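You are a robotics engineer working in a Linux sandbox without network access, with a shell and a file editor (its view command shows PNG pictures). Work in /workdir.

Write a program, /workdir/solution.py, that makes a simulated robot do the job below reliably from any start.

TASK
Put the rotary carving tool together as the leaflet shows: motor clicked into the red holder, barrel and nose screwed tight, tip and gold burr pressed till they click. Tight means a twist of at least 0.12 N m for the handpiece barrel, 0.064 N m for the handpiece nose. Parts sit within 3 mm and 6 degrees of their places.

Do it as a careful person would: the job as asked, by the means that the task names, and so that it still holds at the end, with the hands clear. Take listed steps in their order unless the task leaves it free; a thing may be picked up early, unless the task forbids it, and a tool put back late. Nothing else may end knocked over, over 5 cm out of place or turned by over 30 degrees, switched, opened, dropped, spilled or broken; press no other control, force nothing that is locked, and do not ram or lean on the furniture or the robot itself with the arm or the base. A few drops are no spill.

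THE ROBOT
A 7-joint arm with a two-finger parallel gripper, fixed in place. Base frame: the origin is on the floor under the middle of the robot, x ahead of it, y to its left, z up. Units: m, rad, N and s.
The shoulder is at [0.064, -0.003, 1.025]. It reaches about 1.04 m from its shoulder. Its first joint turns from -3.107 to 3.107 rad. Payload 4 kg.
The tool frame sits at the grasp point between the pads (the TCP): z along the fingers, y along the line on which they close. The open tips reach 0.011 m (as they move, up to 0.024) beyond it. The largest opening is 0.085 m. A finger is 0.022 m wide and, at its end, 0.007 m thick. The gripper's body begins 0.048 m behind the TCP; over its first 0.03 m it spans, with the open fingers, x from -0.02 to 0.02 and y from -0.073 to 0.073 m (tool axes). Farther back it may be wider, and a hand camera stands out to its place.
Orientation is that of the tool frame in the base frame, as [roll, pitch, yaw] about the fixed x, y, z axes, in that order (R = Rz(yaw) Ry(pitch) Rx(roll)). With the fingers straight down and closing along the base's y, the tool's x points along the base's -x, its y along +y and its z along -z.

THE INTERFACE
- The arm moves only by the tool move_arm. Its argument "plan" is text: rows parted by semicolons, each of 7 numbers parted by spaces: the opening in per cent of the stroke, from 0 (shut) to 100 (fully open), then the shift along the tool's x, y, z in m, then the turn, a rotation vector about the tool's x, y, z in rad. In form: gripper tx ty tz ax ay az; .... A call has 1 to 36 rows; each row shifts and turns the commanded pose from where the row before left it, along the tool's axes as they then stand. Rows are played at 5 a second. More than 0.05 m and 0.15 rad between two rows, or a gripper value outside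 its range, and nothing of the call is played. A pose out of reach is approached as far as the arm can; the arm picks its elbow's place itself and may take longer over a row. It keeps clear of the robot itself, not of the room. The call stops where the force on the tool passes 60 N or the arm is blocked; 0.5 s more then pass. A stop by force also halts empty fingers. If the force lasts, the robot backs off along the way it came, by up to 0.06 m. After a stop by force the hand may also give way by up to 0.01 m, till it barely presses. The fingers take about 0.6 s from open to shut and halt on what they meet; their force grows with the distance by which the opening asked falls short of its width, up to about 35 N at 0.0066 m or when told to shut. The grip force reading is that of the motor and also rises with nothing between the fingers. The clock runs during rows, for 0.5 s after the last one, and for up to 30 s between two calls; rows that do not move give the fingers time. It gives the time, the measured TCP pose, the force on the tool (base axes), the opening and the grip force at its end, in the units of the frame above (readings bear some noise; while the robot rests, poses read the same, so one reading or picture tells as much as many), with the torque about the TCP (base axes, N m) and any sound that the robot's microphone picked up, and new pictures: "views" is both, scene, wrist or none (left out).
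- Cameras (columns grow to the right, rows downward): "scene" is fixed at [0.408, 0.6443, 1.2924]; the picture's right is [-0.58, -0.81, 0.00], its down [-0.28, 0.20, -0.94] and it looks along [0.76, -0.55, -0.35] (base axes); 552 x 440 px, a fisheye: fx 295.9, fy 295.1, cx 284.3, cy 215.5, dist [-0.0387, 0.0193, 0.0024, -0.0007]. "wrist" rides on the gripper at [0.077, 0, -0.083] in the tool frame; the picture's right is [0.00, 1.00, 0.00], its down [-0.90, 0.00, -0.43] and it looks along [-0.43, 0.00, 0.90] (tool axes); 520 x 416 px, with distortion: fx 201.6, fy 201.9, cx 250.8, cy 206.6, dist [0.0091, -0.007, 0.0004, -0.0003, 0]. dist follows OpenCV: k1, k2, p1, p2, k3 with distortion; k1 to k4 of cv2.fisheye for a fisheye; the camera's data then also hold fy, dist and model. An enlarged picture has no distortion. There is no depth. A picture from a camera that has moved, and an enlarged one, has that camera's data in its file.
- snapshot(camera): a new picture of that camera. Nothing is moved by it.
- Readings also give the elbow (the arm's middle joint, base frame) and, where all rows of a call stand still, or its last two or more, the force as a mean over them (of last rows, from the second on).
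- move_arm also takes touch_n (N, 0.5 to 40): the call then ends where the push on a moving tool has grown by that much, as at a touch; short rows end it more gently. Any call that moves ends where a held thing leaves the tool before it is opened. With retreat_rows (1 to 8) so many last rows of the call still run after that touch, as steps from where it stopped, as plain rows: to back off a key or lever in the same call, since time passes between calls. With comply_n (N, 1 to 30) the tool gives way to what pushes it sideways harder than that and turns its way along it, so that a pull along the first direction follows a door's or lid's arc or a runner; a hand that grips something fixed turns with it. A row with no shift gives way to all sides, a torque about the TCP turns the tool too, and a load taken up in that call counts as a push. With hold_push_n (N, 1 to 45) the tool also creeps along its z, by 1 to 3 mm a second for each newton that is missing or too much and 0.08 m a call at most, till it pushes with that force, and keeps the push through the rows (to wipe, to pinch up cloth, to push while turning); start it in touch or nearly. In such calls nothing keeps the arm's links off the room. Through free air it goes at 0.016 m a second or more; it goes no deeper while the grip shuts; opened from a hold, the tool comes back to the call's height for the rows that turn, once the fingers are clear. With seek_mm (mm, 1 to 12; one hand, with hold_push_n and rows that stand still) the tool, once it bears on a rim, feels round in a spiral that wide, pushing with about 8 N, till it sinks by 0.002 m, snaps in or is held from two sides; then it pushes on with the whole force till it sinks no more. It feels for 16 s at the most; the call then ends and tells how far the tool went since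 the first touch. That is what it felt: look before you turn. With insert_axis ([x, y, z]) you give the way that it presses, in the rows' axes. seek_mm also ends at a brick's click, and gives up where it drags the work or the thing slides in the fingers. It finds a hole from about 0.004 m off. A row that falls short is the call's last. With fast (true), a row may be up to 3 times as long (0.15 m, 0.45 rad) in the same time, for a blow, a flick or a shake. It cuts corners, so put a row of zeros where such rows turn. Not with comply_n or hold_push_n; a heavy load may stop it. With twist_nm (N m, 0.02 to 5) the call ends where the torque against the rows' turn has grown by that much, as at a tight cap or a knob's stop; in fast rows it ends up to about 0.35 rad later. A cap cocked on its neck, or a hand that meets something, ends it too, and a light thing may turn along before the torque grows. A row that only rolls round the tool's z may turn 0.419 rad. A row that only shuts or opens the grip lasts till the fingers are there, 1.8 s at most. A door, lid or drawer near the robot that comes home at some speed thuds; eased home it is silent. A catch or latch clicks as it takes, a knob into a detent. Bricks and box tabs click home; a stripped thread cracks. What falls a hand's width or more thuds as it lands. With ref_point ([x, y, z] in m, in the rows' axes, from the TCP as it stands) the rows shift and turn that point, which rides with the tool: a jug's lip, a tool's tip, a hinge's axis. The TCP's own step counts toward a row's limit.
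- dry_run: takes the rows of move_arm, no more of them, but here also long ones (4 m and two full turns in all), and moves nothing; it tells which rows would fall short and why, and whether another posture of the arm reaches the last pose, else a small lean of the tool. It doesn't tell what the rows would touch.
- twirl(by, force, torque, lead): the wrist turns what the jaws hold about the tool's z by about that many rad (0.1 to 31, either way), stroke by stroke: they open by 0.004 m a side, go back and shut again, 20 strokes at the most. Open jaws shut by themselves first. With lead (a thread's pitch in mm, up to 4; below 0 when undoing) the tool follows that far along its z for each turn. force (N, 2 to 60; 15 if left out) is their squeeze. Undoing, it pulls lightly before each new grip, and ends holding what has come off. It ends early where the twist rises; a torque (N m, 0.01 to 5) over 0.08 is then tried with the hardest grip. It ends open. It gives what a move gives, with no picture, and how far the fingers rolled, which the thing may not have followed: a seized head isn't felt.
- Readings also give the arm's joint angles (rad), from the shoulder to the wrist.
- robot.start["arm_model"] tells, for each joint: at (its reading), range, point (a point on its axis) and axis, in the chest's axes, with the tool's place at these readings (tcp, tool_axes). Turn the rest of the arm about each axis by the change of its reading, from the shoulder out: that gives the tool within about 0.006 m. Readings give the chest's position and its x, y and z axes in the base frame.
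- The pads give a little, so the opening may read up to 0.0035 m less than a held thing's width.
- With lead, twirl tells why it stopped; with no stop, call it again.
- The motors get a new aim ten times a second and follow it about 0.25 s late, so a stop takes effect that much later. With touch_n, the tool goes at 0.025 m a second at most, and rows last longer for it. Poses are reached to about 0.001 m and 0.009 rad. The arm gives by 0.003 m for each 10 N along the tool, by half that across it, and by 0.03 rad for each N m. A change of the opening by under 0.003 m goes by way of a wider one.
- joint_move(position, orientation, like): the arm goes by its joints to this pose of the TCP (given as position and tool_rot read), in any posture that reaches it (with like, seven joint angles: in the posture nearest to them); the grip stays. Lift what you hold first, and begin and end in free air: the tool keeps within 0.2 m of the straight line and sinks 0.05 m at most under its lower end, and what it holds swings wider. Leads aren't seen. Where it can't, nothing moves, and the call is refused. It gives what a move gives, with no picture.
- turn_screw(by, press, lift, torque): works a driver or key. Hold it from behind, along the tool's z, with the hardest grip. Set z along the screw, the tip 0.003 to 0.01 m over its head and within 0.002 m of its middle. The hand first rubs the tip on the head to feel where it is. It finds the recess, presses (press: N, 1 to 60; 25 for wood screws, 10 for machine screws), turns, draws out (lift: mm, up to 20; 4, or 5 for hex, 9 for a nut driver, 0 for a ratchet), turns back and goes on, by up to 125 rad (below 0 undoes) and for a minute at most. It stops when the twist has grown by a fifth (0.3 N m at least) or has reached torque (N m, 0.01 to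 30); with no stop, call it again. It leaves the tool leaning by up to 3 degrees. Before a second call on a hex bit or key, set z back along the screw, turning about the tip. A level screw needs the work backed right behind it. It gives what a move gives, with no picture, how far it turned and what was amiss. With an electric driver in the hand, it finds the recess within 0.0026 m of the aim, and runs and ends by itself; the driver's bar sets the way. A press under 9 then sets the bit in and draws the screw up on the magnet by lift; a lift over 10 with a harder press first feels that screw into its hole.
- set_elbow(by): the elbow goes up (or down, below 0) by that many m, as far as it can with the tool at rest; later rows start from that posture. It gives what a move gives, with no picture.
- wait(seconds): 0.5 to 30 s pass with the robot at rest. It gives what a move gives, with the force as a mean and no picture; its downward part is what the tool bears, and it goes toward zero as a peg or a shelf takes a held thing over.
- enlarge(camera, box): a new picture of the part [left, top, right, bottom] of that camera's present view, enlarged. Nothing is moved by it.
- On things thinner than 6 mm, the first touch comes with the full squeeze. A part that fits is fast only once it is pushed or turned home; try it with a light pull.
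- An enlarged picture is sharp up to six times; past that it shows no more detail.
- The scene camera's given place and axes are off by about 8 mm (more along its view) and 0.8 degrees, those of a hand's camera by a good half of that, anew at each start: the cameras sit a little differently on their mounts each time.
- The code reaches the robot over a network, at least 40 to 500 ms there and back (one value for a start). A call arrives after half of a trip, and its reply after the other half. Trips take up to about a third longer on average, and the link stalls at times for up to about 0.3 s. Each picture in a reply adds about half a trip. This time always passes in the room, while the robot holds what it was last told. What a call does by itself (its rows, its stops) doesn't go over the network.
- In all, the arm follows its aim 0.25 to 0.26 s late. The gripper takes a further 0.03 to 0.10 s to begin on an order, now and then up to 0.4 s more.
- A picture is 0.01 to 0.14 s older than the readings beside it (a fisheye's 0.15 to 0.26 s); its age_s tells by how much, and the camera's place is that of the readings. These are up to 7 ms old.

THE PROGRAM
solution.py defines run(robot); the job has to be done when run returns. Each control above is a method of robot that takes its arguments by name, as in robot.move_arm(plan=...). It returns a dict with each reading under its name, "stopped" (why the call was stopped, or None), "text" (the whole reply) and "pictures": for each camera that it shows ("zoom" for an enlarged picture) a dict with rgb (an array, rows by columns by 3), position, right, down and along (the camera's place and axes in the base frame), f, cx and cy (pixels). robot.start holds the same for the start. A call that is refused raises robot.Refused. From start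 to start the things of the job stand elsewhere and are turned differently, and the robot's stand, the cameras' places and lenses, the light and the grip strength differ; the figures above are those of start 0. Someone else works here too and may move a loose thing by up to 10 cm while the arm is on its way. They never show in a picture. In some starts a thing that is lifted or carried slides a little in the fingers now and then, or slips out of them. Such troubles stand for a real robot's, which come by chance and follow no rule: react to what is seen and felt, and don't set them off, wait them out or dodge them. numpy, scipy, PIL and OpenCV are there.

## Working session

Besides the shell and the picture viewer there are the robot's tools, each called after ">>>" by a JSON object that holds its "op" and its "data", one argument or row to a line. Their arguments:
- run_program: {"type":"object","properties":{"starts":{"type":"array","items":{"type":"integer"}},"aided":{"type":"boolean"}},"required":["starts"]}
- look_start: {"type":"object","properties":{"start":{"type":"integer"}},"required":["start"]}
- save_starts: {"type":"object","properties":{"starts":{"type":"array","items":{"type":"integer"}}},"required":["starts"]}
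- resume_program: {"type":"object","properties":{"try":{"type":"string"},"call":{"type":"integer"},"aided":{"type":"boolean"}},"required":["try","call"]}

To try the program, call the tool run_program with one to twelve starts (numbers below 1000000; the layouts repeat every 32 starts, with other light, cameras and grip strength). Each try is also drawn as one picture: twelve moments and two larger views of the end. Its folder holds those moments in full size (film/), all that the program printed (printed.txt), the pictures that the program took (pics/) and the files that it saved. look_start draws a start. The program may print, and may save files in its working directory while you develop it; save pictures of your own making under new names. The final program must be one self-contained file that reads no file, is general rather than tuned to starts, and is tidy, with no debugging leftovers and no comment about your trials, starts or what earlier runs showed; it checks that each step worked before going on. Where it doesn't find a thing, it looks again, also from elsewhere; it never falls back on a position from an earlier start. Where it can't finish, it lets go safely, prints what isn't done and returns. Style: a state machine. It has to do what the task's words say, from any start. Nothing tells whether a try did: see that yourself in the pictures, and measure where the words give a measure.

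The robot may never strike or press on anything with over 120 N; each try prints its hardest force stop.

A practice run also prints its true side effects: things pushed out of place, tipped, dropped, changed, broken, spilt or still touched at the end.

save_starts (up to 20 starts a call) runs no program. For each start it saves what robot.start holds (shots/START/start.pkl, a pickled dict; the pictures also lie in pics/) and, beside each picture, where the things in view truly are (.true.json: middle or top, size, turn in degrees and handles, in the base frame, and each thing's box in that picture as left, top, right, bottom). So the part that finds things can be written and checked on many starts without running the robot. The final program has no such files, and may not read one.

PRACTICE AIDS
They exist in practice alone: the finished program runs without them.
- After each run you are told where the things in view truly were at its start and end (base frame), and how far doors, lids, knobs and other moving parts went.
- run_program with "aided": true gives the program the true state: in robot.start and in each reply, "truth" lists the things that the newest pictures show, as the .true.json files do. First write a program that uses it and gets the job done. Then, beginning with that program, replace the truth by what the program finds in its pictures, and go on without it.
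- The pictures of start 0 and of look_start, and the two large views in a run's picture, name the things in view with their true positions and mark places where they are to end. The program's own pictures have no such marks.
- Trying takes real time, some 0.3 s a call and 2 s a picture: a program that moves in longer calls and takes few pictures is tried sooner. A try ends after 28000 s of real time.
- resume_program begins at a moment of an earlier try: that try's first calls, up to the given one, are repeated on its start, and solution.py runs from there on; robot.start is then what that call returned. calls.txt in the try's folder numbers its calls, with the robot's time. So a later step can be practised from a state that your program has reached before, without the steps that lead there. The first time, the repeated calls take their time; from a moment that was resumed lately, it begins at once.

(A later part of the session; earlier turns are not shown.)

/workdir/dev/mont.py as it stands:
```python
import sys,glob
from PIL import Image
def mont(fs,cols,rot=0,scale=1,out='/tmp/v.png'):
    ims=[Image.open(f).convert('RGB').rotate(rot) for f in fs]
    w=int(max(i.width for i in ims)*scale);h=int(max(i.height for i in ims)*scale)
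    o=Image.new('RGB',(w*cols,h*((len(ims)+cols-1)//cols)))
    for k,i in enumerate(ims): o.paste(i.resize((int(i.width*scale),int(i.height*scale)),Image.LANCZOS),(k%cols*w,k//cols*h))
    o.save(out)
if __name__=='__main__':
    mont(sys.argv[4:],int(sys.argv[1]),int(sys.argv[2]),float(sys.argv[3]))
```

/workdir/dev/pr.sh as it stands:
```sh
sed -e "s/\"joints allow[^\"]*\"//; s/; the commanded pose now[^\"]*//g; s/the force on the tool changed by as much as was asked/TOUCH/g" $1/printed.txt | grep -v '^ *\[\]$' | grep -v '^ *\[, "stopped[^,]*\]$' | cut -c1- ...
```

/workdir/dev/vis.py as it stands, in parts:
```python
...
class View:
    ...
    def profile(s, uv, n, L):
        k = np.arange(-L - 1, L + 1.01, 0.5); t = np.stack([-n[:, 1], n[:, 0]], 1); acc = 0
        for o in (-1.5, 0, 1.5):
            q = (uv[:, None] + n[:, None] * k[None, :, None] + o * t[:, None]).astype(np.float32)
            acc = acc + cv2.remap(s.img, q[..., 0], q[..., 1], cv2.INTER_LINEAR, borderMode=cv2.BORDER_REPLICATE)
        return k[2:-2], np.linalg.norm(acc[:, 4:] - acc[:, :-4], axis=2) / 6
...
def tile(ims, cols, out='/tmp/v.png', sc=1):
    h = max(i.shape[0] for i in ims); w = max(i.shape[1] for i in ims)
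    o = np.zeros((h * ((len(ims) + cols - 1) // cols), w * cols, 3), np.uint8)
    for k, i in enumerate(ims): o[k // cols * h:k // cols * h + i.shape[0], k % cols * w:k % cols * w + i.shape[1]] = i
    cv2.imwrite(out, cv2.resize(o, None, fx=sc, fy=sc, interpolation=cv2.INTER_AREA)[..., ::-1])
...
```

```bash
cd /workdir; D=runs/016_start0; sh dev/pr.sh $D 200 | head -4; python3 dev/mont.py 3 180 1 $(ls $D/pics/*zoom.png | tail -3); cat $D/calls.txt | tail -25 | tr '\n' ';'
```

```text
  fine 8 [ 0.3 -0.4 -0.3] [5.  2.1 1. ]
centred | t 530.5 p [0.6803, 0.0796, 0.9706] rot [-3.14, -0.014, 1.549] F [0.4, -0.1, 2.4] T [0.03, 0.0, -0.02] w 0.0094 gf 34.9 stop None
       ['mean force: [0.38, 0.62, 2.68]', ]
push 3 {} | t 533.0 p [0.6807, 0.0798, 0.9703] rot [3.141, -0.014, 1.549] F [0.7, 0.8, 2.4] T [0.05, -0.04, -0.04] w 0.0094 gf 35.4 stop None
274 518.8 s enlarge;275 520.3 s move_arm;276 521.6 s move_arm;277 522.9 s move_arm;278 524.2 s move_arm;279 525.4 s move_arm;280 526.7 s move_arm;281 528.0 s move_arm;282 529.2 s move_arm;283 530.5 s move_arm;284 530.7 s enlarge;285 533.0 s move_arm;286 535.3 s move_arm;287 537.6 s move_arm;288 539.9 s move_arm;289 542.1 s move_arm;290 544.4 s move_arm;291 546.7 s move_arm;292 546.8 s enlarge;293 549.2 s move_arm;294 550.5 s move_arm;295 552.4 s move_arm;296 553.4 s move_arm;297 555.1 s move_arm;298 555.3 s enlarge;
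```

View /tmp/v.png

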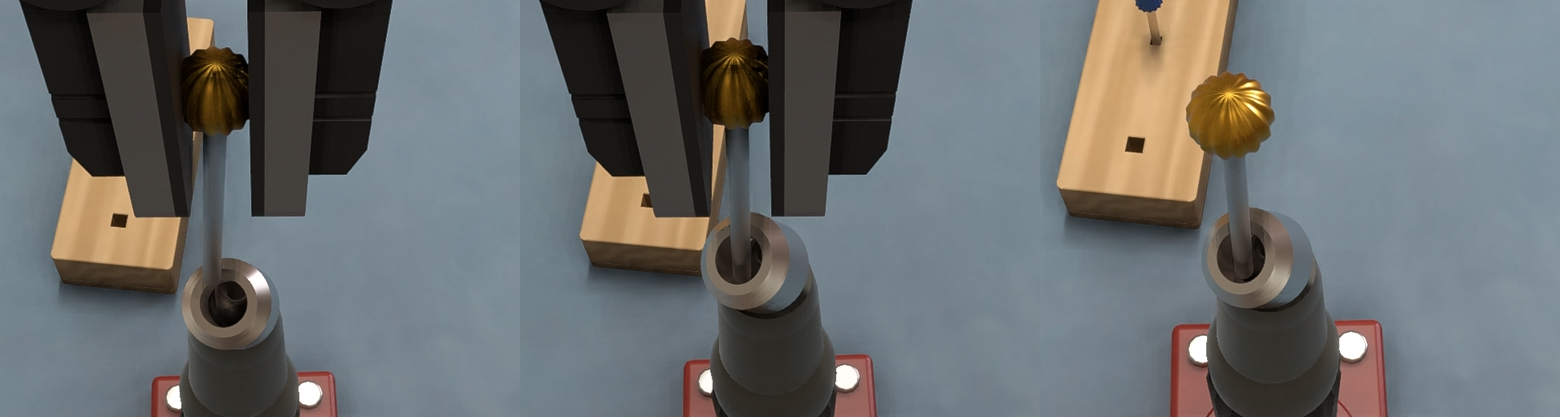

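```bash
cd /workdir; ls runs/016_start0/pics | wc -l; ls runs/015_start0/pics | wc -l; ls runs/016_start0/film; diff <(cut -d' ' -f2- runs/015_start0/calls.txt) <(cut -d' ' -f2- runs/016_start0/calls.txt) | head -20; tail -6 runs/015_start0/calls.txt; head -3 runs/016_start0/calls.txt;  wc -l runs/01[0-6]*/calls.txt
```

```text
6
26
00_357s.png
01_422s.png
02_422s.png
03_444s.png
04_468s.png
05_468s.png
06_494s.png
07_494s.png
08_520s.png
09_549s.png
10_549s.png
11_555s.png
216,242c216,241
< 443.8 s twirl
< 445.2 s move_arm
< 446.9 s move_arm
< 449.0 s move_arm
< 450.6 s move_arm
< 450.8 s enlarge
< 452.2 s move_arm
< 453.8 s move_arm
< 457.4 s move_arm
< 460.5 s move_arm
< 461.7 s move_arm
< 463.2 s move_arm
< 464.3 s move_arm
< 465.7 s move_arm
< 466.6 s move_arm
< 467.5 s move_arm
< 468.4 s move_arm
< 469.3 s move_arm
< 470.2 s move_arm
271 513.4 s enlarge
272 515.2 s move_arm
273 516.5 s move_arm
274 516.6 s enlarge
275 518.6 s move_arm
276 518.8 s enlarge
1 3.2 s move_arm
2 5.0 s move_arm
3 7.0 s move_arm
   31 runs/010_start0/calls.txt
   98 runs/011_start0/calls.txt
  144 runs/012_start0/calls.txt
  182 runs/013_start0/calls.txt
  296 runs/014_start0/calls.txt
  276 runs/015_start0/calls.txt
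  298 runs/016_start0/calls.txt
 1325 total
```

```bash
cd /workdir; paste <(sed -n '213,222p;238,262p' runs/015_start0/calls.txt) <(sed -n '213,222p;238,262p' runs/016_start0/calls.txt); python3 dev/mont.py 4 0 0.7 runs/016_start0/film/0[3-8]*.png; python3 -c "
from PIL import Image; print(Image.open('runs/016_start0/film/03_444s.png').size)"
```

```text
213 357.0 s move_arm	213 357.0 s move_arm
214 357.1 s enlarge	214 357.1 s enlarge
215 421.7 s twirl	215 421.7 s twirl
216 443.8 s twirl	216 444.1 s twirl
217 445.2 s move_arm	217 445.5 s move_arm
218 446.9 s move_arm	218 447.1 s move_arm
219 449.0 s move_arm	219 449.2 s move_arm
220 450.6 s move_arm	220 450.9 s move_arm
221 450.8 s enlarge	221 451.0 s enlarge
222 452.2 s move_arm	222 452.4 s move_arm
238 473.6 s move_arm	238 474.2 s move_arm
239 476.3 s move_arm	239 476.7 s move_arm
240 477.4 s move_arm	240 477.8 s move_arm
241 477.5 s enlarge	241 478.0 s enlarge
242 479.7 s move_arm	242 480.9 s move_arm
243 480.9 s move_arm	243 482.1 s move_arm
244 482.2 s move_arm	244 483.4 s move_arm
245 482.4 s enlarge	245 483.6 s enlarge
246 484.6 s move_arm	246 485.1 s move_arm
247 484.8 s enlarge	247 485.3 s enlarge
248 486.5 s move_arm	248 487.1 s move_arm
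249 488.2 s move_arm	249 488.7 s move_arm
250 489.9 s move_arm	250 490.4 s move_arm
251 490.0 s enlarge	251 490.6 s enlarge
252 492.0 s move_arm	252 492.7 s move_arm
253 493.1 s move_arm	253 494.0 s move_arm
254 494.8 s move_arm	254 495.6 s move_arm
255 494.9 s enlarge	255 495.7 s enlarge
256 496.1 s move_arm	256 497.0 s move_arm
257 498.0 s move_arm	257 499.5 s move_arm
258 499.6 s move_arm	258 501.7 s move_arm
259 501.1 s move_arm	259 503.2 s move_arm
260 502.4 s move_arm	260 504.4 s move_arm
261 503.6 s move_arm	261 505.7 s move_arm
262 504.9 s move_arm	262 507.0 s move_arm
(640, 400)
```

```bash
mkdir -p /workdir/src; cd /workdir; cat > src/a_geom.py <<'EOF'
"""Assemble the rotary carving tool in its red holder, in the order of the leaflet.

Every part is known by its turned profile.  The profile's edges are matched to enlarged
pictures of the hand camera, which is first calibrated on the holder.  A state machine
then takes each part through look, grasp, carry, insert, fasten and verify.
Units are m, rad and N; the profiles are written in mm.
"""
import itertools
import math
from dataclasses import dataclass, field

import cv2
import numpy as np
from scipy.spatial.transform import Rotation

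MM = 0.001
UP = np.array([0.0, 0.0, 1.0])


# ---------------------------------------------------------------- geometry

def turn(vector):
    """Rotation matrix of a rotation vector."""
    return cv2.Rodrigues(np.asarray(vector, float))[0]


def turn_vector(matrix):
    return Rotation.from_matrix(matrix).as_rotvec()


def unit(vector):
    return vector / (np.linalg.norm(vector, axis=-1, keepdims=True) + 1e-12)


def wrap(angle, period=2 * math.pi):
    return (angle + period / 2) % period - period / 2


def swing(source, goal):
    """Shortest rotation vector that takes one unit vector to another."""
    axis = np.cross(source, goal)
    return unit(axis) * math.atan2(np.linalg.norm(axis), source @ goal)


def grid(*axes):
    return np.stack(np.meshgrid(*axes, indexing='ij'), -1).reshape(-1, len(axes))


def span(half, step):
    count = int(round(half / step))
    return np.arange(-count, count + 1) * step


class Pose:
    """A rigid placement: position p and rotation matrix R."""

    def __init__(self, p, R=None):
        self.p = np.array(p, float)
        self.R = np.eye(3) if R is None else np.array(R, float)

    def __mul__(self, other):
        return Pose(self.apply(other.p), self.R @ other.R)

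    def inverse(self):
        return Pose(-self.R.T @ self.p, self.R.T)

    def apply(self, points):
        return np.asarray(points, float) @ self.R.T + self.p

    def local(self, points):
        return (np.asarray(points, float) - self.p) @ self.R

    def shifted(self, offset):
        return Pose(self.p + offset, self.R)

    def turned(self, vector, pivot=None):
        Q = turn(vector)
        pivot = self.p if pivot is None else pivot
        return Pose(pivot + Q @ (self.p - pivot), Q @ self.R)

    @property
    def axis(self):
        return self.R[:, 2]

    @property
    def tilt(self):
        return math.acos(np.clip(self.R[2, 2], -1, 1))

    @property
    def yaw(self):
        return math.atan2(self.R[1, 0], self.R[0, 0])


FINGERS_DOWN = np.diag([-1.0, 1.0, -1.0])


def hand_down(yaw, lean=0.0):
    """Tool rotation with the camera looking along `yaw` and the fingers leaning that way."""
    return turn([0, 0, yaw]) @ turn([0, -lean, 0]) @ FINGERS_DOWN


def split_hand(R):
    """Inverse of hand_down for any lean: (yaw, lean vector in the base frame)."""
    lean = swing(-UP, R[:, 2])
    flat = turn(-lean) @ R @ FINGERS_DOWN
    return math.atan2(flat[1, 0], flat[0, 0]), lean
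EOF
cat > src/b_shapes.py <<'EOF'


# ---------------------------------------------------------------- shapes

def circle_edge(centre, radius, count):
    angle = (np.arange(count) + 0.5) * 2 * math.pi / count
    out = np.stack([np.cos(angle), np.sin(angle), 0 * angle], 1)
    return centre + radius * out, np.cross(UP, out)


def line_edge(start, end, count):
    part = (np.arange(count)[:, None] + 0.7) / (count + 0.4)
    return start + (end - start) * part, np.tile(unit(end - start), (count, 1))


def hexagon(radius, height, phase):
    angle = phase + np.arange(7) * math.pi / 3
    return np.stack([radius * np.cos(angle), radius * np.sin(angle), 0 * angle + height], 1)


class Shape:
    """A solid of revolution about its z axis, with the foot at z = 0.

    profile: (radius, height) of the outline from the foot up; rims: (radius, height) of
    the circles that show as edges; marks: (colour, radius, height) of tell-tale bands.
    """

    def __init__(self, profile, rims, marks=()):
        self.profile = np.array(profile, float) * MM
        self.rims = np.array(rims, float).reshape(-1, 2) * MM
        self.marks = [(colour, r * MM, z * MM) for colour, r, z in marks]
        self.height = self.profile[-1, 1]
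        self.radius = self.profile[:, 0].max()

    def radius_at(self, heights):
        levels = self.profile[:, 1] + np.arange(len(self.profile)) * 1e-9
        return np.interp(heights, levels, self.profile[:, 0], left=0, right=0)

    def hides(self, points, eye, margin=-0.15 * MM):
        """Which of the points (own frame) the solid hides from the eye."""
        way = unit(eye - points)
        nearest = -((points - UP * self.height / 2) * way).sum(1)
        reach = math.hypot(self.radius, self.height / 2) + MM
        steps = np.maximum(nearest[:, None] + span(reach, MM), 0.8 * MM)
        ray = points[:, None] + way[:, None] * steps[..., None]
        radius = self.radius_at(ray[..., 2])
        return ((np.hypot(ray[..., 0], ray[..., 1]) < radius + margin) & (radius > 0)).any(1)

    def contours(self, eye, gap):
        """The lines along which the side turns away from the eye."""
        away, bearing = math.hypot(eye[0], eye[1]), math.atan2(eye[1], eye[0])
        found = []
        for (r0, z0), (r1, z1) in zip(self.profile[:-1], self.profile[1:]):
            if z1 - z0 < 1.5 * MM:
                continue
            cosine = (r0 + (r1 - r0) / (z1 - z0) * (eye[2] - z0)) / max(away, 1e-6)
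            if abs(cosine) > 0.95:
                continue
            count = max(1, round((z1 - z0) * away / np.linalg.norm(eye) / gap))
            for angle in (bearing + math.acos(cosine), bearing - math.acos(cosine)):
                out = np.array([math.cos(angle), math.sin(angle), 0])
                found.append(line_edge(r0 * out + z0 * UP, r1 * out + z1 * UP, count))
        return found

    def extras(self, eye, gap):
        return []

    def edges(self, eye):
        """Points and tangents (own frame) of all edges that the eye can see."""
        gap = float(np.clip(math.sqrt(self.radius * self.height) / 16, 0.7 * MM, 1.8 * MM))
        found = self.contours(eye, gap) + self.extras(eye, gap)
        found += [circle_edge(z * UP, r, max(10, round(5.5 * r / gap))) for r, z in self.rims]
        points, tangents = (np.concatenate(column) for column in zip(*found))
        seen = ~self.hides(points, eye)
        return points[seen], tangents[seen]


class KeyedMotor(Shape):
    """The motor with the edges of its hexagonal foot; a flat faces along its x."""

    def extras(self, eye, gap):
        corners = hexagon(13.8 * MM, 0, math.pi / 6)
        facing = [(eye - a) @ (a + b) > 0 for a, b in zip(corners[:-1], corners[1:])]
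        found = []
        for k in range(6):
            if facing[k]:
                found.append(line_edge(corners[k], corners[k + 1], 10))
            if facing[k] or facing[k - 1]:
                found.append(line_edge(corners[k], corners[k] + UP * 19 * MM, 10))
        return found


class BallBurr(Shape):
    BALL, RADIUS = 47 * MM, 5.05 * MM

    def extras(self, eye, gap):
        points, tangents = circle_edge(np.zeros(3), self.RADIUS, 30)
        facing = turn(swing(UP, unit(eye - self.BALL * UP)))
        return [(points @ facing.T + self.BALL * UP, tangents @ facing.T)]


class Holder(Shape):
    """The red holder; its x is the plate's long side and faces a flat of the socket."""

    def contours(self, eye, gap):
        return []

    def extras(self, eye, gap):
        corners = hexagon(14.25 * MM, self.height, math.pi / 6)
        socket = [line_edge(a, b, 9) for a, b in zip(corners[:-1], corners[1:])]
        bolts = [circle_edge(np.array([x, y, 14.75]) * MM, 4.35 * MM, 14)
                 for x in (-38, 38) for y in (-22, 22)]
        return socket + bolts


HOLDER = Holder([(22.4, 0), (22.4, 33)], [(22.4, 33)])
PLATE = np.array([46, 30, 12]) * MM         # half length, half width and height
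BLOCK = np.array([58, 22, 20]) * MM

MOTOR_FORM = ([(11.9, 0), (11.9, 1), (11.9, 1), (13.8, 20.5), (13.8, 58), (14, 58), (14, 62),
               (9, 62), (9, 68.5), (2.5, 69), (2.5, 78.5), (1.9, 79)],
              [(14, 58), (13.9, 62), (9, 62.1), (8.6, 68.9), (2.5, 69.1), (2.2, 78.8)],
              [('dark', 13.8, 28), ('dark', 13.8, 40), ('dark', 13.8, 52)])
MOTOR = Shape(*MOTOR_FORM)
KEYED_MOTOR = KeyedMotor(*MOTOR_FORM)
COUPLING = Shape([(6.45, 0), (6.45, 20)], [(6.4, 0.3), (6.3, 19.8), (3.3, 20)],
                 [('cream', 4.8, 20), ('cream', 6.4, 15)])
SPINDLE = Shape([(2.5, 0), (2.5, 9), (6.5, 9), (6.5, 15), (5, 15), (5, 24), (6.5, 24),
                 (6.5, 29), (3.5, 32.3), (3.5, 77)],
                [(6.5, 10.3), (6.5, 13.7), (6.5, 25), (6.5, 28), (3.4, 76.9), (2.6, 77)],
                [('gold', 6.5, 12), ('gold', 6.5, 26.5)])
BARREL = Shape([(14, 0), (14, 9.4), (10.7, 9.5), (10.7, 40), (9, 40.5), (9, 47.3), (8.3, 48)],
               [(13.9, 0.3), (13.9, 9.2), (10.7, 9.6), (10.6, 40.1), (8.4, 48), (7, 48)],
               [('dark', 14, 5), ('light', 10.7, 22), ('light', 10.7, 32)])
RING = Shape([(13.5, 0), (13.5, 29)], [(13.3, 0.4), (13.3, 28.7), (10.8, 28.7)],
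             [('dark', 13.5, 8), ('dark', 13.5, 16), ('dark', 13.5, 24)])
NOSE = Shape([(12.85, 0), (12.85, 8.5), (10.4, 15.5), (7.65, 46), (5.05, 46), (5.05, 50)],
             [(12.8, 0.3), (7.6, 46), (5, 50), (3.9, 50)],
             [('dark', 12.8, 5), ('dark', 9.9, 22), ('dark', 8.4, 38)])
TIP = Shape([(7.6, 0), (7.6, 8), (5.6, 10)], [(7.55, 0.2), (7.6, 8), (5.6, 10), (4, 10)])
BURR = BallBurr([(1.45, 0), (1.45, 42.2), (3.2, 43.2), (4.4, 44.6), (4.9, 46), (5, 47),
                 (4.9, 48), (4.4, 49.4), (3.2, 50.8), (0.1, 52)], [],
                [('gold', 4.6, 49), ('gold', 3.2, 50.8)])


# ---------------------------------------------------------------- the hand's own shape

STROKE = 0.085


def finger_reach(width):
    """How far the fingertips stand beyond the TCP at this opening."""
    return math.sqrt(0.0571 ** 2 - (width / 2 - 0.0049) ** 2) - 0.0328


def hand_boxes(width):
    """Boxes (low corner, high corner; tool frame) of the fingers and the palm."""
    tip, inner = finger_reach(width), width / 2
    finger = [((-0.011, inner, tip - 0.038), (0.011, inner + 0.0075, tip)),
              ((-0.008, inner + 0.007, tip - 0.038), (0.008, inner + 0.016, tip - 0.003)),
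              ((-0.014, inner + 0.001, tip - 0.056), (0.014, inner + 0.030, tip - 0.035)),
              ((-0.020, 0.006 + inner / 2, -0.078), (0.020, 0.050 + 0.55 * inner, tip - 0.046))]
    boxes = []
    for (x0, y0, z0), (x1, y1, z1) in finger:
        boxes += [((x0, y0, z0), (x1, y1, z1)), ((x0, -y1, z0), (x1, -y0, z1))]
    return np.array(boxes + [((-0.020, -0.045, -0.078), (0.020, 0.045, -0.048))])


WRIST_BOXES = np.array([((-0.045, -0.062, -0.150), (0.045, 0.062, -0.075)),
                        ((-0.050, -0.050, -0.360), (0.050, 0.050, -0.150)),
                        ((0.040, -0.028, -0.135), (0.112, 0.028, -0.066))])


def boxes_hide(boxes, points, eye):
    """Which points lie behind one of the boxes as seen from the eye (all in one frame)."""
    way = points - eye
    way = np.where(np.abs(way) < 1e-9, 1e-9, way)[:, None, None]
    ends = (boxes[None] - eye) / way
    enter, leave = ends.min(2).max(2), ends.max(2).min(2)
    return ((enter < leave) & (enter < 1) & (leave > 0)).any(1)


def box_distance(boxes, points):
    """Distance from each point to the nearest box."""
    outside = np.maximum(boxes[None, :, 0] - points[:, None], points[:, None] - boxes[None, :, 1])
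    return np.linalg.norm(np.maximum(outside, 0), axis=2).min(1)
EOF
cat > src/d_arm.py <<'EOF'


# ---------------------------------------------------------------- arm

class Arm:
    """Moves the tool to poses of the base frame and keeps the latest readings."""

    ROLL_LIMIT = 2.85       # of the last joint, with a margin
    REACH = 0.722           # from the shoulder to the wrist, with the elbow still bent
    WRIST = 0.3095          # from the TCP back to the wrist
    ROW_TURN = 0.14

    def __init__(self, robot):
        self.robot = robot
        self.opening = STROKE
        self.heard = ''
        self.aim = None
        self.take(robot.start)
        model = robot.start['arm_model']
        chest = np.array(robot.start['chest position'])
        self.shoulder = chest + [*model['point'][0][:2], model['point'][1][2]]

    def take(self, reply):
        self.reply = reply
        self.stopped = reply['stopped']
        self.tool = Pose(reply['position'], Rotation.from_euler('xyz', reply['tool_rot']).as_matrix())
        self.width = reply['gripper_width']
        self.roll = reply['joint angles'][6]
        self.force = np.array(reply.get('mean force', reply['ft_force']), float)
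        self.heard += ' '.join(line for line in reply['text'].split('\n') if line.startswith('heard'))
        if self.aim is None or np.linalg.norm(turn_vector(self.aim @ self.tool.R.T)) > 0.011:
            self.aim = self.tool.R

    def bearing(self, point):
        return math.atan2(point[1] - self.shoulder[1], point[0] - self.shoulder[0])

    def stretch(self, pose):
        """Distance from the shoulder to the wrist with the tool at this pose."""
        return np.linalg.norm(pose.p - self.WRIST * pose.axis - self.shoulder)

    def roll_at(self, pose):
        """Expected angle of the last joint at this pose, and the yaw change that leads there."""
        change = split_hand(pose.R)[0] - split_hand(self.aim)[0]
        swept = self.bearing(pose.p) - self.bearing(self.tool.p)
        roll = wrap(self.roll + change - swept)
        return roll, roll - self.roll + swept

    def reaches(self, pose):
        return self.stretch(pose) <= self.REACH and abs(self.roll_at(pose)[0]) <= self.ROLL_LIMIT

    def play(self, steps, **options):
        """Play rows of (shift, turn) at the present opening; ends at the first stop."""
        percent = 100 * float(np.clip(self.opening / STROKE, 0, 1))
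        for first in range(0, len(steps), 36):
            rows = steps[first:first + 36]
            for row in rows:
                self.aim = self.aim @ turn(row[3:])
            plan = '; '.join(' '.join('%.5f' % v for v in (percent, *row)) for row in rows)
            self.take(self.robot.move_arm(plan=plan, **options))
            if self.stopped:
                break
        return not self.stopped

    def move(self, goal, step=0.04, rest=0, **options):
        """Go in a straight line, rolling the way that the last joint allows."""
        yaw, lean = split_hand(self.aim)
        goal_yaw, goal_lean = split_hand(goal.R)
        change = wrap(goal_yaw - yaw)
        if abs(change) > 0.2:
            change = self.roll_at(goal)[1]
        way = goal.p - self.tool.p
        angle = abs(change) + np.linalg.norm(goal_lean - lean)
        count = max(1, math.ceil(np.linalg.norm(way) / step), math.ceil(angle / self.ROW_TURN))
        weights = [1.0] if count == 1 else [0.4] + [1.0] * (count - 1) + [0.6]
        rows, R, done = [], self.aim, 0.0
        for weight in weights:
            share = weight / count
            done += share
            following = turn(lean + (goal_lean - lean) * done) @ hand_down(yaw + change * done)
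            rows.append([*(R.T @ way * share), *turn_vector(R.T @ following)])
            R = following
        return self.play(rows + [[0] * 6] * rest, **options)

    def shift(self, offset, **options):
        return self.move(Pose(self.tool.p + offset, self.aim), **options)

    def settle(self, goal, point=(0, 0, 0), tolerance=0.4 * MM, tries=8):
        """Correct until a point that rides with the tool lies where the goal puts it."""
        self.move(goal, step=0.02, rest=2)
        for _ in range(tries):
            error = goal.apply(point) - self.tool.apply(point)
            if math.hypot(error[0], error[1]) <= tolerance and abs(error[2]) <= 0.8 * MM:
                break
            self.shift(error, rest=2)
        return np.linalg.norm(goal.apply(point) - self.tool.apply(point)) < 2 * MM

    def grip(self, opening, rest=2):
        self.opening = opening
        self.play([[0] * 6] * (1 + rest))
EOF
cat > src/e_eye.py <<'EOF'


# ---------------------------------------------------------------- hand camera

class Eye:
    """The hand camera: its mount on the tool, and enlarged pictures of places."""

    def __init__(self, robot, arm):
        self.robot, self.arm = robot, arm
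        self.lens = robot.start['pictures']['wrist']
        u, _, vt = np.linalg.svd(np.stack([self.lens[k] for k in ('right', 'down', 'along')], 1))
        self.mount = arm.tool.inverse() * Pose(self.lens['position'], u @ vt)
        self.scale = 1.0

    def view(self, picture):
        return View(picture, self.arm.tool, self.arm.width, self.mount, self.scale)

    def wide(self):
        return self.view(self.robot.snapshot(camera='wrist')['pictures']['wrist'])

    def zoom(self, points, margin=0.0):
        """Enlarge the part of the view that holds the points and a margin (m) around them."""
        rows, columns = self.lens['rgb'].shape[:2]
        seen = (self.arm.tool * self.mount).local(np.atleast_2d(points))
        depth = np.maximum(seen[:, 2:], 0.02)
        pixels = seen[:, :2] / depth * self.lens['f'] + [self.lens['cx'], self.lens['cy']]
        border = margin * self.lens['f'] / depth
        low, high = (pixels - border).min(0), (pixels + border).max(0)
        share = float(np.clip(((high - low) / [columns, rows]).max(), 1 / 6, 0.8))
        size = np.round(share * np.array([columns, rows]))
        corner = np.round(np.clip((low + high - size) / 2, 0, [columns, rows] - size))
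        box = [int(v) for v in (*corner, *(corner + size))]
        return self.view(self.robot.enlarge(camera='wrist', box=box)['pictures']['zoom'])

    def pose_to_see(self, point, height, yaw, lean=0.0, ahead=0.0):
        """Tool pose at this TCP height whose camera looks at the point, `ahead` rad off its axis."""
        R = hand_down(yaw, lean)
        sight = R @ self.mount.R @ [0, math.sin(ahead), math.cos(ahead)]
        offset = R @ self.mount.p
        camera = point + sight * (height + offset[2] - point[2]) / sight[2]
        return Pose(camera - offset, R)
EOF
cat > src/c_view.py <<'EOF'
class View:
    def __init__(self, picture, tool, width, mount, scale): self.picture, self.tool, self.width = picture, tool, width
EOF
cat > dev/collect.py <<'EOF'

def run(robot):
    import pickle, time
    arm = Arm(robot); eye = Eye(robot, arm); D = dict(mount=(eye.mount.p, eye.mount.R), truth={})
    def rec(tag, v):
        D.setdefault(tag, []).append((v.picture, v.tool.p, v.tool.R, v.width))
        for t in arm.reply.get('truth', []): D['truth'][t['name']] = t
    def say(tag): print(tag, arm.tool.p, arm.reply['joint angles'], arm.reply['elbow'], arm.stopped)
    cs = []
    for y in (0.1, -0.1):
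        arm.move(Pose([0.50, y, 1.08], hand_down(arm.bearing([0.5, y]) - 0.35)), rest=2); say('over')
        v = eye.wide(); rec('wide', v)
        im = v.picture['rgb'].astype(float); red = ((im[..., 0] - im[..., 1]) / (im.sum(2) + 1) > 0.15).astype(np.uint8)
        n, lab, st, ce = cv2.connectedComponentsWithStats(red); cam = v.tool * eye.mount; best = None
        for k in range(1, n):
            if 300 < st[k, 4] < 3500:
                ring = (cv2.dilate((lab == k).astype(np.uint8), np.ones((13, 13))) > 0) & (lab != k)
                blue = (im[ring][:, 2] > im[ring][:, 0]).mean()
                r = cam.R @ [(ce[k, 0] - 250.8) / 201.6, (ce[k, 1] - 206.6) / 201.6, 1]
                if best is None or blue > best[0]: best = (blue, cam.p + r * (0.755 - cam.p[2]) / r[2])
        if best: cs.append(best)
    H = max(cs, key=lambda c: c[0])[1]; print(cs)
    az = arm.bearing(H)
    for yaw, lean, h in [(-0.5, 0.3, 0.11), (-1.7, 0, 0.11), (-3.0, -0.25, 0.12), (-4.5, 0, 0.11), (-2.0, 0.0, 0.19)]:
        arm.move(eye.pose_to_see(H, H[2] + h, az + yaw, lean, -0.03), rest=4); say('cal')
        rec('cal', eye.zoom(H, 0.062))
    e1 = np.array([math.cos(az), math.sin(az), 0]); e2 = np.cross(UP, e1); T = np.array([H[0], H[1], 0.74])
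    for side, yaw in ((0.0, -0.4), (0.12, -1.0)):
        arm.move(eye.pose_to_see(T + side * e2, 1.03, az + yaw, 0, -0.3), rest=3); say('survey')
        for u in (-0.11, 0.11):
            for w in (-0.19, 0, 0.19):
                c = T + u * e1 + w * e2
                rec('survey', eye.zoom([c + a * 0.11 * e1 + b * 0.10 * e2 + z * UP for a in (-1, 1) for b in (-1, 1) for z in (0, 0.06)], 0.01))
        rec('wide', eye.wide())
        arm.play([[0] * 6], views='wrist'); rec('x', eye.view(arm.reply['pictures']['wrist']))
    arm.take(robot.set_elbow(by=0.2)); say('elbow')
    pickle.dump(D, open('d.pkl', 'wb'))
EOF
cat src/a_geom.py src/b_shapes.py src/c_view.py src/d_arm.py src/e_eye.py dev/collect.py > solution.py; python3 -c "import solution"
```

```text
(no output)
```

>>> {"op": "run_program", "data": {
  "starts": [1,8,14,17],
  "aided": true
}}

```text
start 1: the program ran to its end; ended at 49 s after 33 calls; force stops 0; side effects: none; picture: runs/017_start1/film.png
truly, at the start (base frame, m): drive coupling middle [0.543, -0.144, 0.75], turned 156.0 degrees; collet spindle middle [0.736, -0.046, 0.789], turned -113.0 degrees; ribbed lock ring middle [0.6, -0.11, 0.755], turned -43.0 degrees; handpiece motor middle [0.462, -0.207, 0.779], turned -156.0 degrees; handpiece barrel middle [0.696, 0.131, 0.764], turned 115.0 degrees; handpiece nose middle [0.653, 0.187, 0.765], turned -5.0 degrees; nose tip middle [0.568, 0.034, 0.745], turned 0.0 degrees; gold ball burr middle [0.704, -0.12, 0.77], turned -113.0 degrees
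truly, at the end (base frame, m): drive coupling middle [0.543, -0.144, 0.75], turned 156.0 degrees; collet spindle middle [0.736, -0.046, 0.789], turned -113.0 degrees; ribbed lock ring middle [0.6, -0.11, 0.755], turned -43.0 degrees; handpiece motor middle [0.462, -0.207, 0.779], turned -156.0 degrees; handpiece barrel middle [0.696, 0.131, 0.764], turned 115.0 degrees; handpiece nose middle [0.653, 0.187, 0.765], turned -5.0 degrees; nose tip middle [0.568, 0.034, 0.745], turned 0.0 degrees; gold ball burr middle [0.704, -0.12, 0.77], turned -113.0 degrees; blue taper burr middle [0.72, -0.083, 0.771], turned -113.0 degrees; burr block middle [0.72, -0.083, 0.75], turned -113.0 degrees; carving tool leaflet middle [0.927, -0.036, 0.873], turned -87.0 degrees
over [0.4989 0.1011 1.0803] [0.119, 0.339, -0.152, 1.339, 0.047, 1.466, 2.751] [0.2004, 0.0099, 1.4223] None
over [ 0.501  -0.1005  1.0781] [-0.187, 0.335, 0.059, 1.346, -0.021, 1.459, 2.819] [0.1971, -0.03, 1.4215] None
[(np.float64(0.7445255474452555), array([ 0.62398124, -0.01972756,  0.755     ])), (np.float64(0.7629682997118156), array([ 0.62540717, -0.01987558,  0.755     ]))]
cal [0.5847 0.0025 0.868 ] [0.173, 0.555, 0.096, 1.785, 0.236, 0.569, 2.325] [0.2814, 0.0312, 1.3796] None
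cal [ 0.6259 -0.0094  0.8642] [0.136, 0.773, 0.29, 1.326, -0.23, 1.075, 1.59] [0.3546, 0.0345, 1.3242] None
cal [ 0.6079 -0.0208  0.8749] [0.29, 0.623, 0.552, 1.7, -0.586, 0.723, 0.654] [0.3009, 0.0658, 1.3635] None
cal [ 0.6286 -0.0289  0.8649] [0.407, 0.923, 0.948, 1.325, -0.749, 1.26, -0.827] [0.374, 0.1262, 1.2742] None
cal [0.6448 0.0203 0.945 ] [0.227, 0.749, 0.41, 1.117, -0.286, 1.328, 1.258] [0.3459, 0.0583, 1.3313] None
survey [ 0.6435 -0.0308  1.0301] [-0.035, 0.7, 0.054, 0.894, -0.038, 1.553, 2.787] [0.3309, -0.0142, 1.3473] None
survey [0.6395 0.0815 1.0304] [0.211, 0.7, 0.183, 0.895, -0.124, 1.557, 2.033] [0.326, 0.05, 1.3454] None
elbow [0.6394 0.0815 1.0305] [0.211, 0.7, 0.183, 0.895, -0.124, 1.557, 2.033] [0.326, 0.05, 1.3454] None

start 8: the program ran to its end; ended at 41 s after 33 calls; force stops 0; side effects: none; picture: runs/017_start8/film.png
truly, at the start (base frame, m): drive coupling middle [0.504, -0.02, 0.75], turned -163.0 degrees; collet spindle middle [0.73, -0.131, 0.789], turned -111.0 degrees; ribbed lock ring middle [0.574, -0.158, 0.755], turned -25.0 degrees; handpiece motor middle [0.662, 0.101, 0.779], turned 103.0 degrees; handpiece barrel middle [0.754, -0.003, 0.764], turned 178.0 degrees; handpiece nose middle [0.546, -0.007, 0.765], turned -31.0 degrees; nose tip middle [0.584, 0.101, 0.745], turned -41.0 degrees; gold ball burr middle [0.702, -0.206, 0.77], turned -111.0 degrees
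truly, at the end (base frame, m): drive coupling middle [0.504, -0.02, 0.75], turned -163.0 degrees; collet spindle middle [0.73, -0.131, 0.789], turned -111.0 degrees; ribbed lock ring middle [0.574, -0.158, 0.755], turned -25.0 degrees; handpiece motor middle [0.662, 0.101, 0.779], turned 103.0 degrees; handpiece barrel middle [0.754, -0.003, 0.764], turned 178.0 degrees; handpiece nose middle [0.546, -0.007, 0.765], turned -31.0 degrees; nose tip middle [0.584, 0.101, 0.745], turned -41.0 degrees; gold ball burr middle [0.702, -0.206, 0.77], turned -111.0 degrees; carving tool leaflet middle [0.894, -0.025, 0.873], turned -93.0 degrees; blue taper burr middle [0.716, -0.169, 0.771], turned -111.0 degrees; burr block middle [0.716, -0.169, 0.75], turned -111.0 degrees
over [0.5012 0.0998 1.0808] [0.138, 0.344, -0.115, 1.328, 0.033, 1.473, 2.763] [0.2027, 0.0129, 1.4225] None
over [ 0.5008 -0.1002  1.0781] [-0.171, 0.337, 0.086, 1.344, -0.033, 1.464, 2.824] [0.1999, -0.0298, 1.4223] None
[(np.float64(0.40200546946216953), array([ 0.62151088, -0.01995168,  0.755     ])), (np.float64(0.37050359712230213), array([ 0.62173031, -0.02156551,  0.755     ]))]
cal [0.5781 0.0049 0.8659] [0.216, 0.548, 0.148, 1.812, 0.187, 0.548, 2.358] [0.2755, 0.042, 1.3847] None
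cal [ 0.6251 -0.011   0.8646] [0.141, 0.777, 0.307, 1.323, -0.243, 1.084, 1.604] [0.3551, 0.0365, 1.3249] None
cal [ 0.6049 -0.0232  0.8757] [0.304, 0.621, 0.574, 1.71, -0.597, 0.723, 0.667] [0.3001, 0.0697, 1.3651] None
cal [ 0.6211 -0.0281  0.865 ] [0.422, 0.916, 0.962, 1.354, -0.754, 1.255, -0.812] [0.3718, 0.1319, 1.2759] None
cal [0.6424 0.0186 0.944 ] [0.23, 0.747, 0.421, 1.124, -0.291, 1.33, 1.262] [0.3401, 0.0602, 1.3331] None
survey [ 0.6424 -0.0286  1.03  ] [-0.028, 0.689, 0.061, 0.913, -0.042, 1.538, 2.782] [0.3301, -0.0129, 1.3478] None
survey [0.6371 0.0823 1.0307] [0.222, 0.689, 0.192, 0.916, -0.122, 1.543, 2.039] [0.3228, 0.0531, 1.352] None
elbow [0.6371 0.0823 1.0308] [0.222, 0.689, 0.192, 0.916, -0.122, 1.543, 2.04] [0.3228, 0.0531, 1.352] None

start 14: the program ran to its end; ended at 42 s after 33 calls; force stops 0; side effects: none; picture: runs/017_start14/film.png
truly, at the start (base frame, m): drive coupling middle [0.672, -0.17, 0.75], turned -166.0 degrees; collet spindle middle [0.814, -0.079, 0.789], turned -117.0 degrees; ribbed lock ring middle [0.784, 0.02, 0.755], turned 140.0 degrees; handpiece motor middle [0.854, 0.004, 0.779], turned -159.0 degrees; handpiece barrel middle [0.51, 0.015, 0.764], turned -123.0 degrees; handpiece nose middle [0.625, -0.135, 0.765], turned 27.0 degrees; nose tip middle [0.764, 0.104, 0.745], turned -112.0 degrees; gold ball burr middle [0.778, -0.15, 0.77], turned -117.0 degrees; blue taper burr middle [0.796, -0.115, 0.771], turned -117.0 degrees
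truly, at the end (base frame, m): drive coupling middle [0.672, -0.17, 0.75], turned -166.0 degrees; collet spindle middle [0.814, -0.079, 0.789], turned -117.0 degrees; ribbed lock ring middle [0.784, 0.02, 0.755], turned 140.0 degrees; handpiece motor middle [0.854, 0.004, 0.779], turned -159.0 degrees; handpiece barrel middle [0.51, 0.015, 0.764], turned -123.0 degrees; handpiece nose middle [0.625, -0.135, 0.765], turned 27.0 degrees; nose tip middle [0.764, 0.104, 0.745], turned -112.0 degrees; gold ball burr middle [0.778, -0.15, 0.77], turned -117.0 degrees; blue taper burr middle [0.796, -0.115, 0.771], turned -117.0 degrees; burr block middle [0.796, -0.115, 0.75], turned -117.0 degrees; carving tool leaflet middle [0.989, 0.001, 0.873], turned -91.0 degrees
over [0.5   0.099 1.079] [-0.483, 0.684, -1.407, 1.318, 0.674, 1.662, 2.215] [0.2889, -0.1314, 1.3575] None
over [ 0.4995 -0.1006  1.0807] [-0.923, 0.667, -1.381, 1.316, 0.66, 1.655, 2.232] [0.2058, -0.2093, 1.3578] None
[(np.float64(0.7497575169738119), array([ 0.67275069, -0.02070386,  0.755     ])), (np.float64(0.765210608424337), array([ 0.6732571 , -0.02421725,  0.755     ]))]
cal [0.6373 0.0018 0.8647] [-0.459, 0.922, -1.031, 1.566, 1.166, 1.093, 1.698] [0.3555, -0.1535, 1.2795] None
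cal [ 0.6729 -0.0173  0.8655] [-0.379, 1.033, -0.885, 1.072, 0.756, 1.333, 1.005] [0.3892, -0.1405, 1.2434] None
cal [ 0.6542 -0.0274  0.8756] [-0.44, 0.771, -0.649, 1.494, 0.583, 0.803, -0.272] [0.3213, -0.1303, 1.327] None
cal [ 0.6753 -0.0308  0.8642] [-0.173, 0.901, -0.274, 1.072, 0.232, 1.194, -1.484] [0.3848, -0.0627, 1.2846] None
cal [0.6924 0.0128 0.9452] [-0.232, 0.972, -0.775, 0.819, 0.618, 1.525, 0.796] [0.3936, -0.0872, 1.2654] None
survey [ 0.6951 -0.0339  1.0308] [-0.248, 0.998, -0.983, 0.504, 0.805, 1.824, 2.524] [0.3992, -0.0931, 1.254] None
survey [0.6871 0.076  1.029 ] [-0.082, 0.974, -0.923, 0.548, 0.742, 1.796, 1.747] [0.4044, -0.038, 1.265] None
elbow [0.6871 0.0759 1.0292] [0.01, 0.897, -0.422, 0.56, 0.328, 1.723, 1.873] [0.3871, -0.0006, 1.2893] None

start 17: the program ran to its end; ended at 39 s after 33 calls; force stops 0; side effects: none; picture: runs/017_start17/film.png
truly, at the start (base frame, m): drive coupling middle [0.461, 0.222, 0.75], turned -140.0 degrees; collet spindle middle [0.759, 0.133, 0.789], turned -35.0 degrees; ribbed lock ring middle [0.7, 0.083, 0.755], turned 85.0 degrees; handpiece motor middle [0.51, 0.203, 0.779], turned -4.0 degrees; handpiece barrel middle [0.587, 0.059, 0.764], turned -65.0 degrees; handpiece nose middle [0.692, -0.019, 0.765], turned -36.0 degrees; nose tip middle [0.64, 0.338, 0.745], turned -134.0 degrees
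truly, at the end (base frame, m): drive coupling middle [0.461, 0.222, 0.75], turned -140.0 degrees; collet spindle middle [0.759, 0.133, 0.789], turned -35.0 degrees; ribbed lock ring middle [0.7, 0.083, 0.755], turned 85.0 degrees; handpiece motor middle [0.51, 0.203, 0.779], turned -4.0 degrees; handpiece barrel middle [0.587, 0.059, 0.764], turned -65.0 degrees; handpiece nose middle [0.692, -0.019, 0.765], turned -36.0 degrees; nose tip middle [0.64, 0.338, 0.745], turned -134.0 degrees; gold ball burr middle [0.825, 0.087, 0.77], turned -35.0 degrees; carving tool leaflet middle [0.827, 0.366, 0.873], turned -38.0 degrees; burr block middle [0.792, 0.11, 0.75], turned -35.0 degrees
over [0.4988 0.0989 1.0774] [0.201, 0.332, -0.023, 1.354, 0.003, 1.452, 2.796] [0.1948, 0.0212, 1.4249] None
over [ 0.5003 -0.0983  1.0814] [-0.105, 0.332, 0.173, 1.344, -0.056, 1.468, 2.845] [0.1969, -0.0204, 1.4221] None
[(np.float64(0.7894736842105263), array([0.59215782, 0.14358079, 0.755     ])), (np.float64(0.8076433121019109), array([0.59050619, 0.14283818, 0.755     ]))]
cal [0.5442 0.1531 0.8677] [0.494, 0.527, 0.119, 1.843, 0.222, 0.541, 2.327] [0.2488, 0.0987, 1.3887] None
cal [0.5895 0.1521 0.863 ] [0.442, 0.747, 0.295, 1.388, -0.232, 1.045, 1.604] [0.3228, 0.1181, 1.3334] None
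cal [0.5739 0.1369 0.8753] [0.609, 0.595, 0.567, 1.754, -0.585, 0.703, 0.663] [0.2616, 0.1317, 1.3741] None
cal [0.5957 0.1359 0.8654] [0.737, 0.895, 0.96, 1.398, -0.744, 1.229, -0.803] [0.3087, 0.2158, 1.2829] None
cal [0.5962 0.1858 0.9448] [0.546, 0.705, 0.421, 1.203, -0.279, 1.286, 1.264] [0.2981, 0.1377, 1.3436] None
survey [0.6116 0.139  1.029 ] [0.26, 0.651, 0.04, 0.986, -0.028, 1.506, 2.782] [0.3083, 0.0614, 1.3585] None
survey [0.5755 0.2435 1.0308] [0.518, 0.654, 0.175, 0.979, -0.106, 1.517, 2.033] [0.2851, 0.1229, 1.3583] None
elbow [0.5755 0.2435 1.0308] [0.518, 0.654, 0.175, 0.979, -0.106, 1.517, 2.033] [0.2851, 0.1229, 1.3583] None
```

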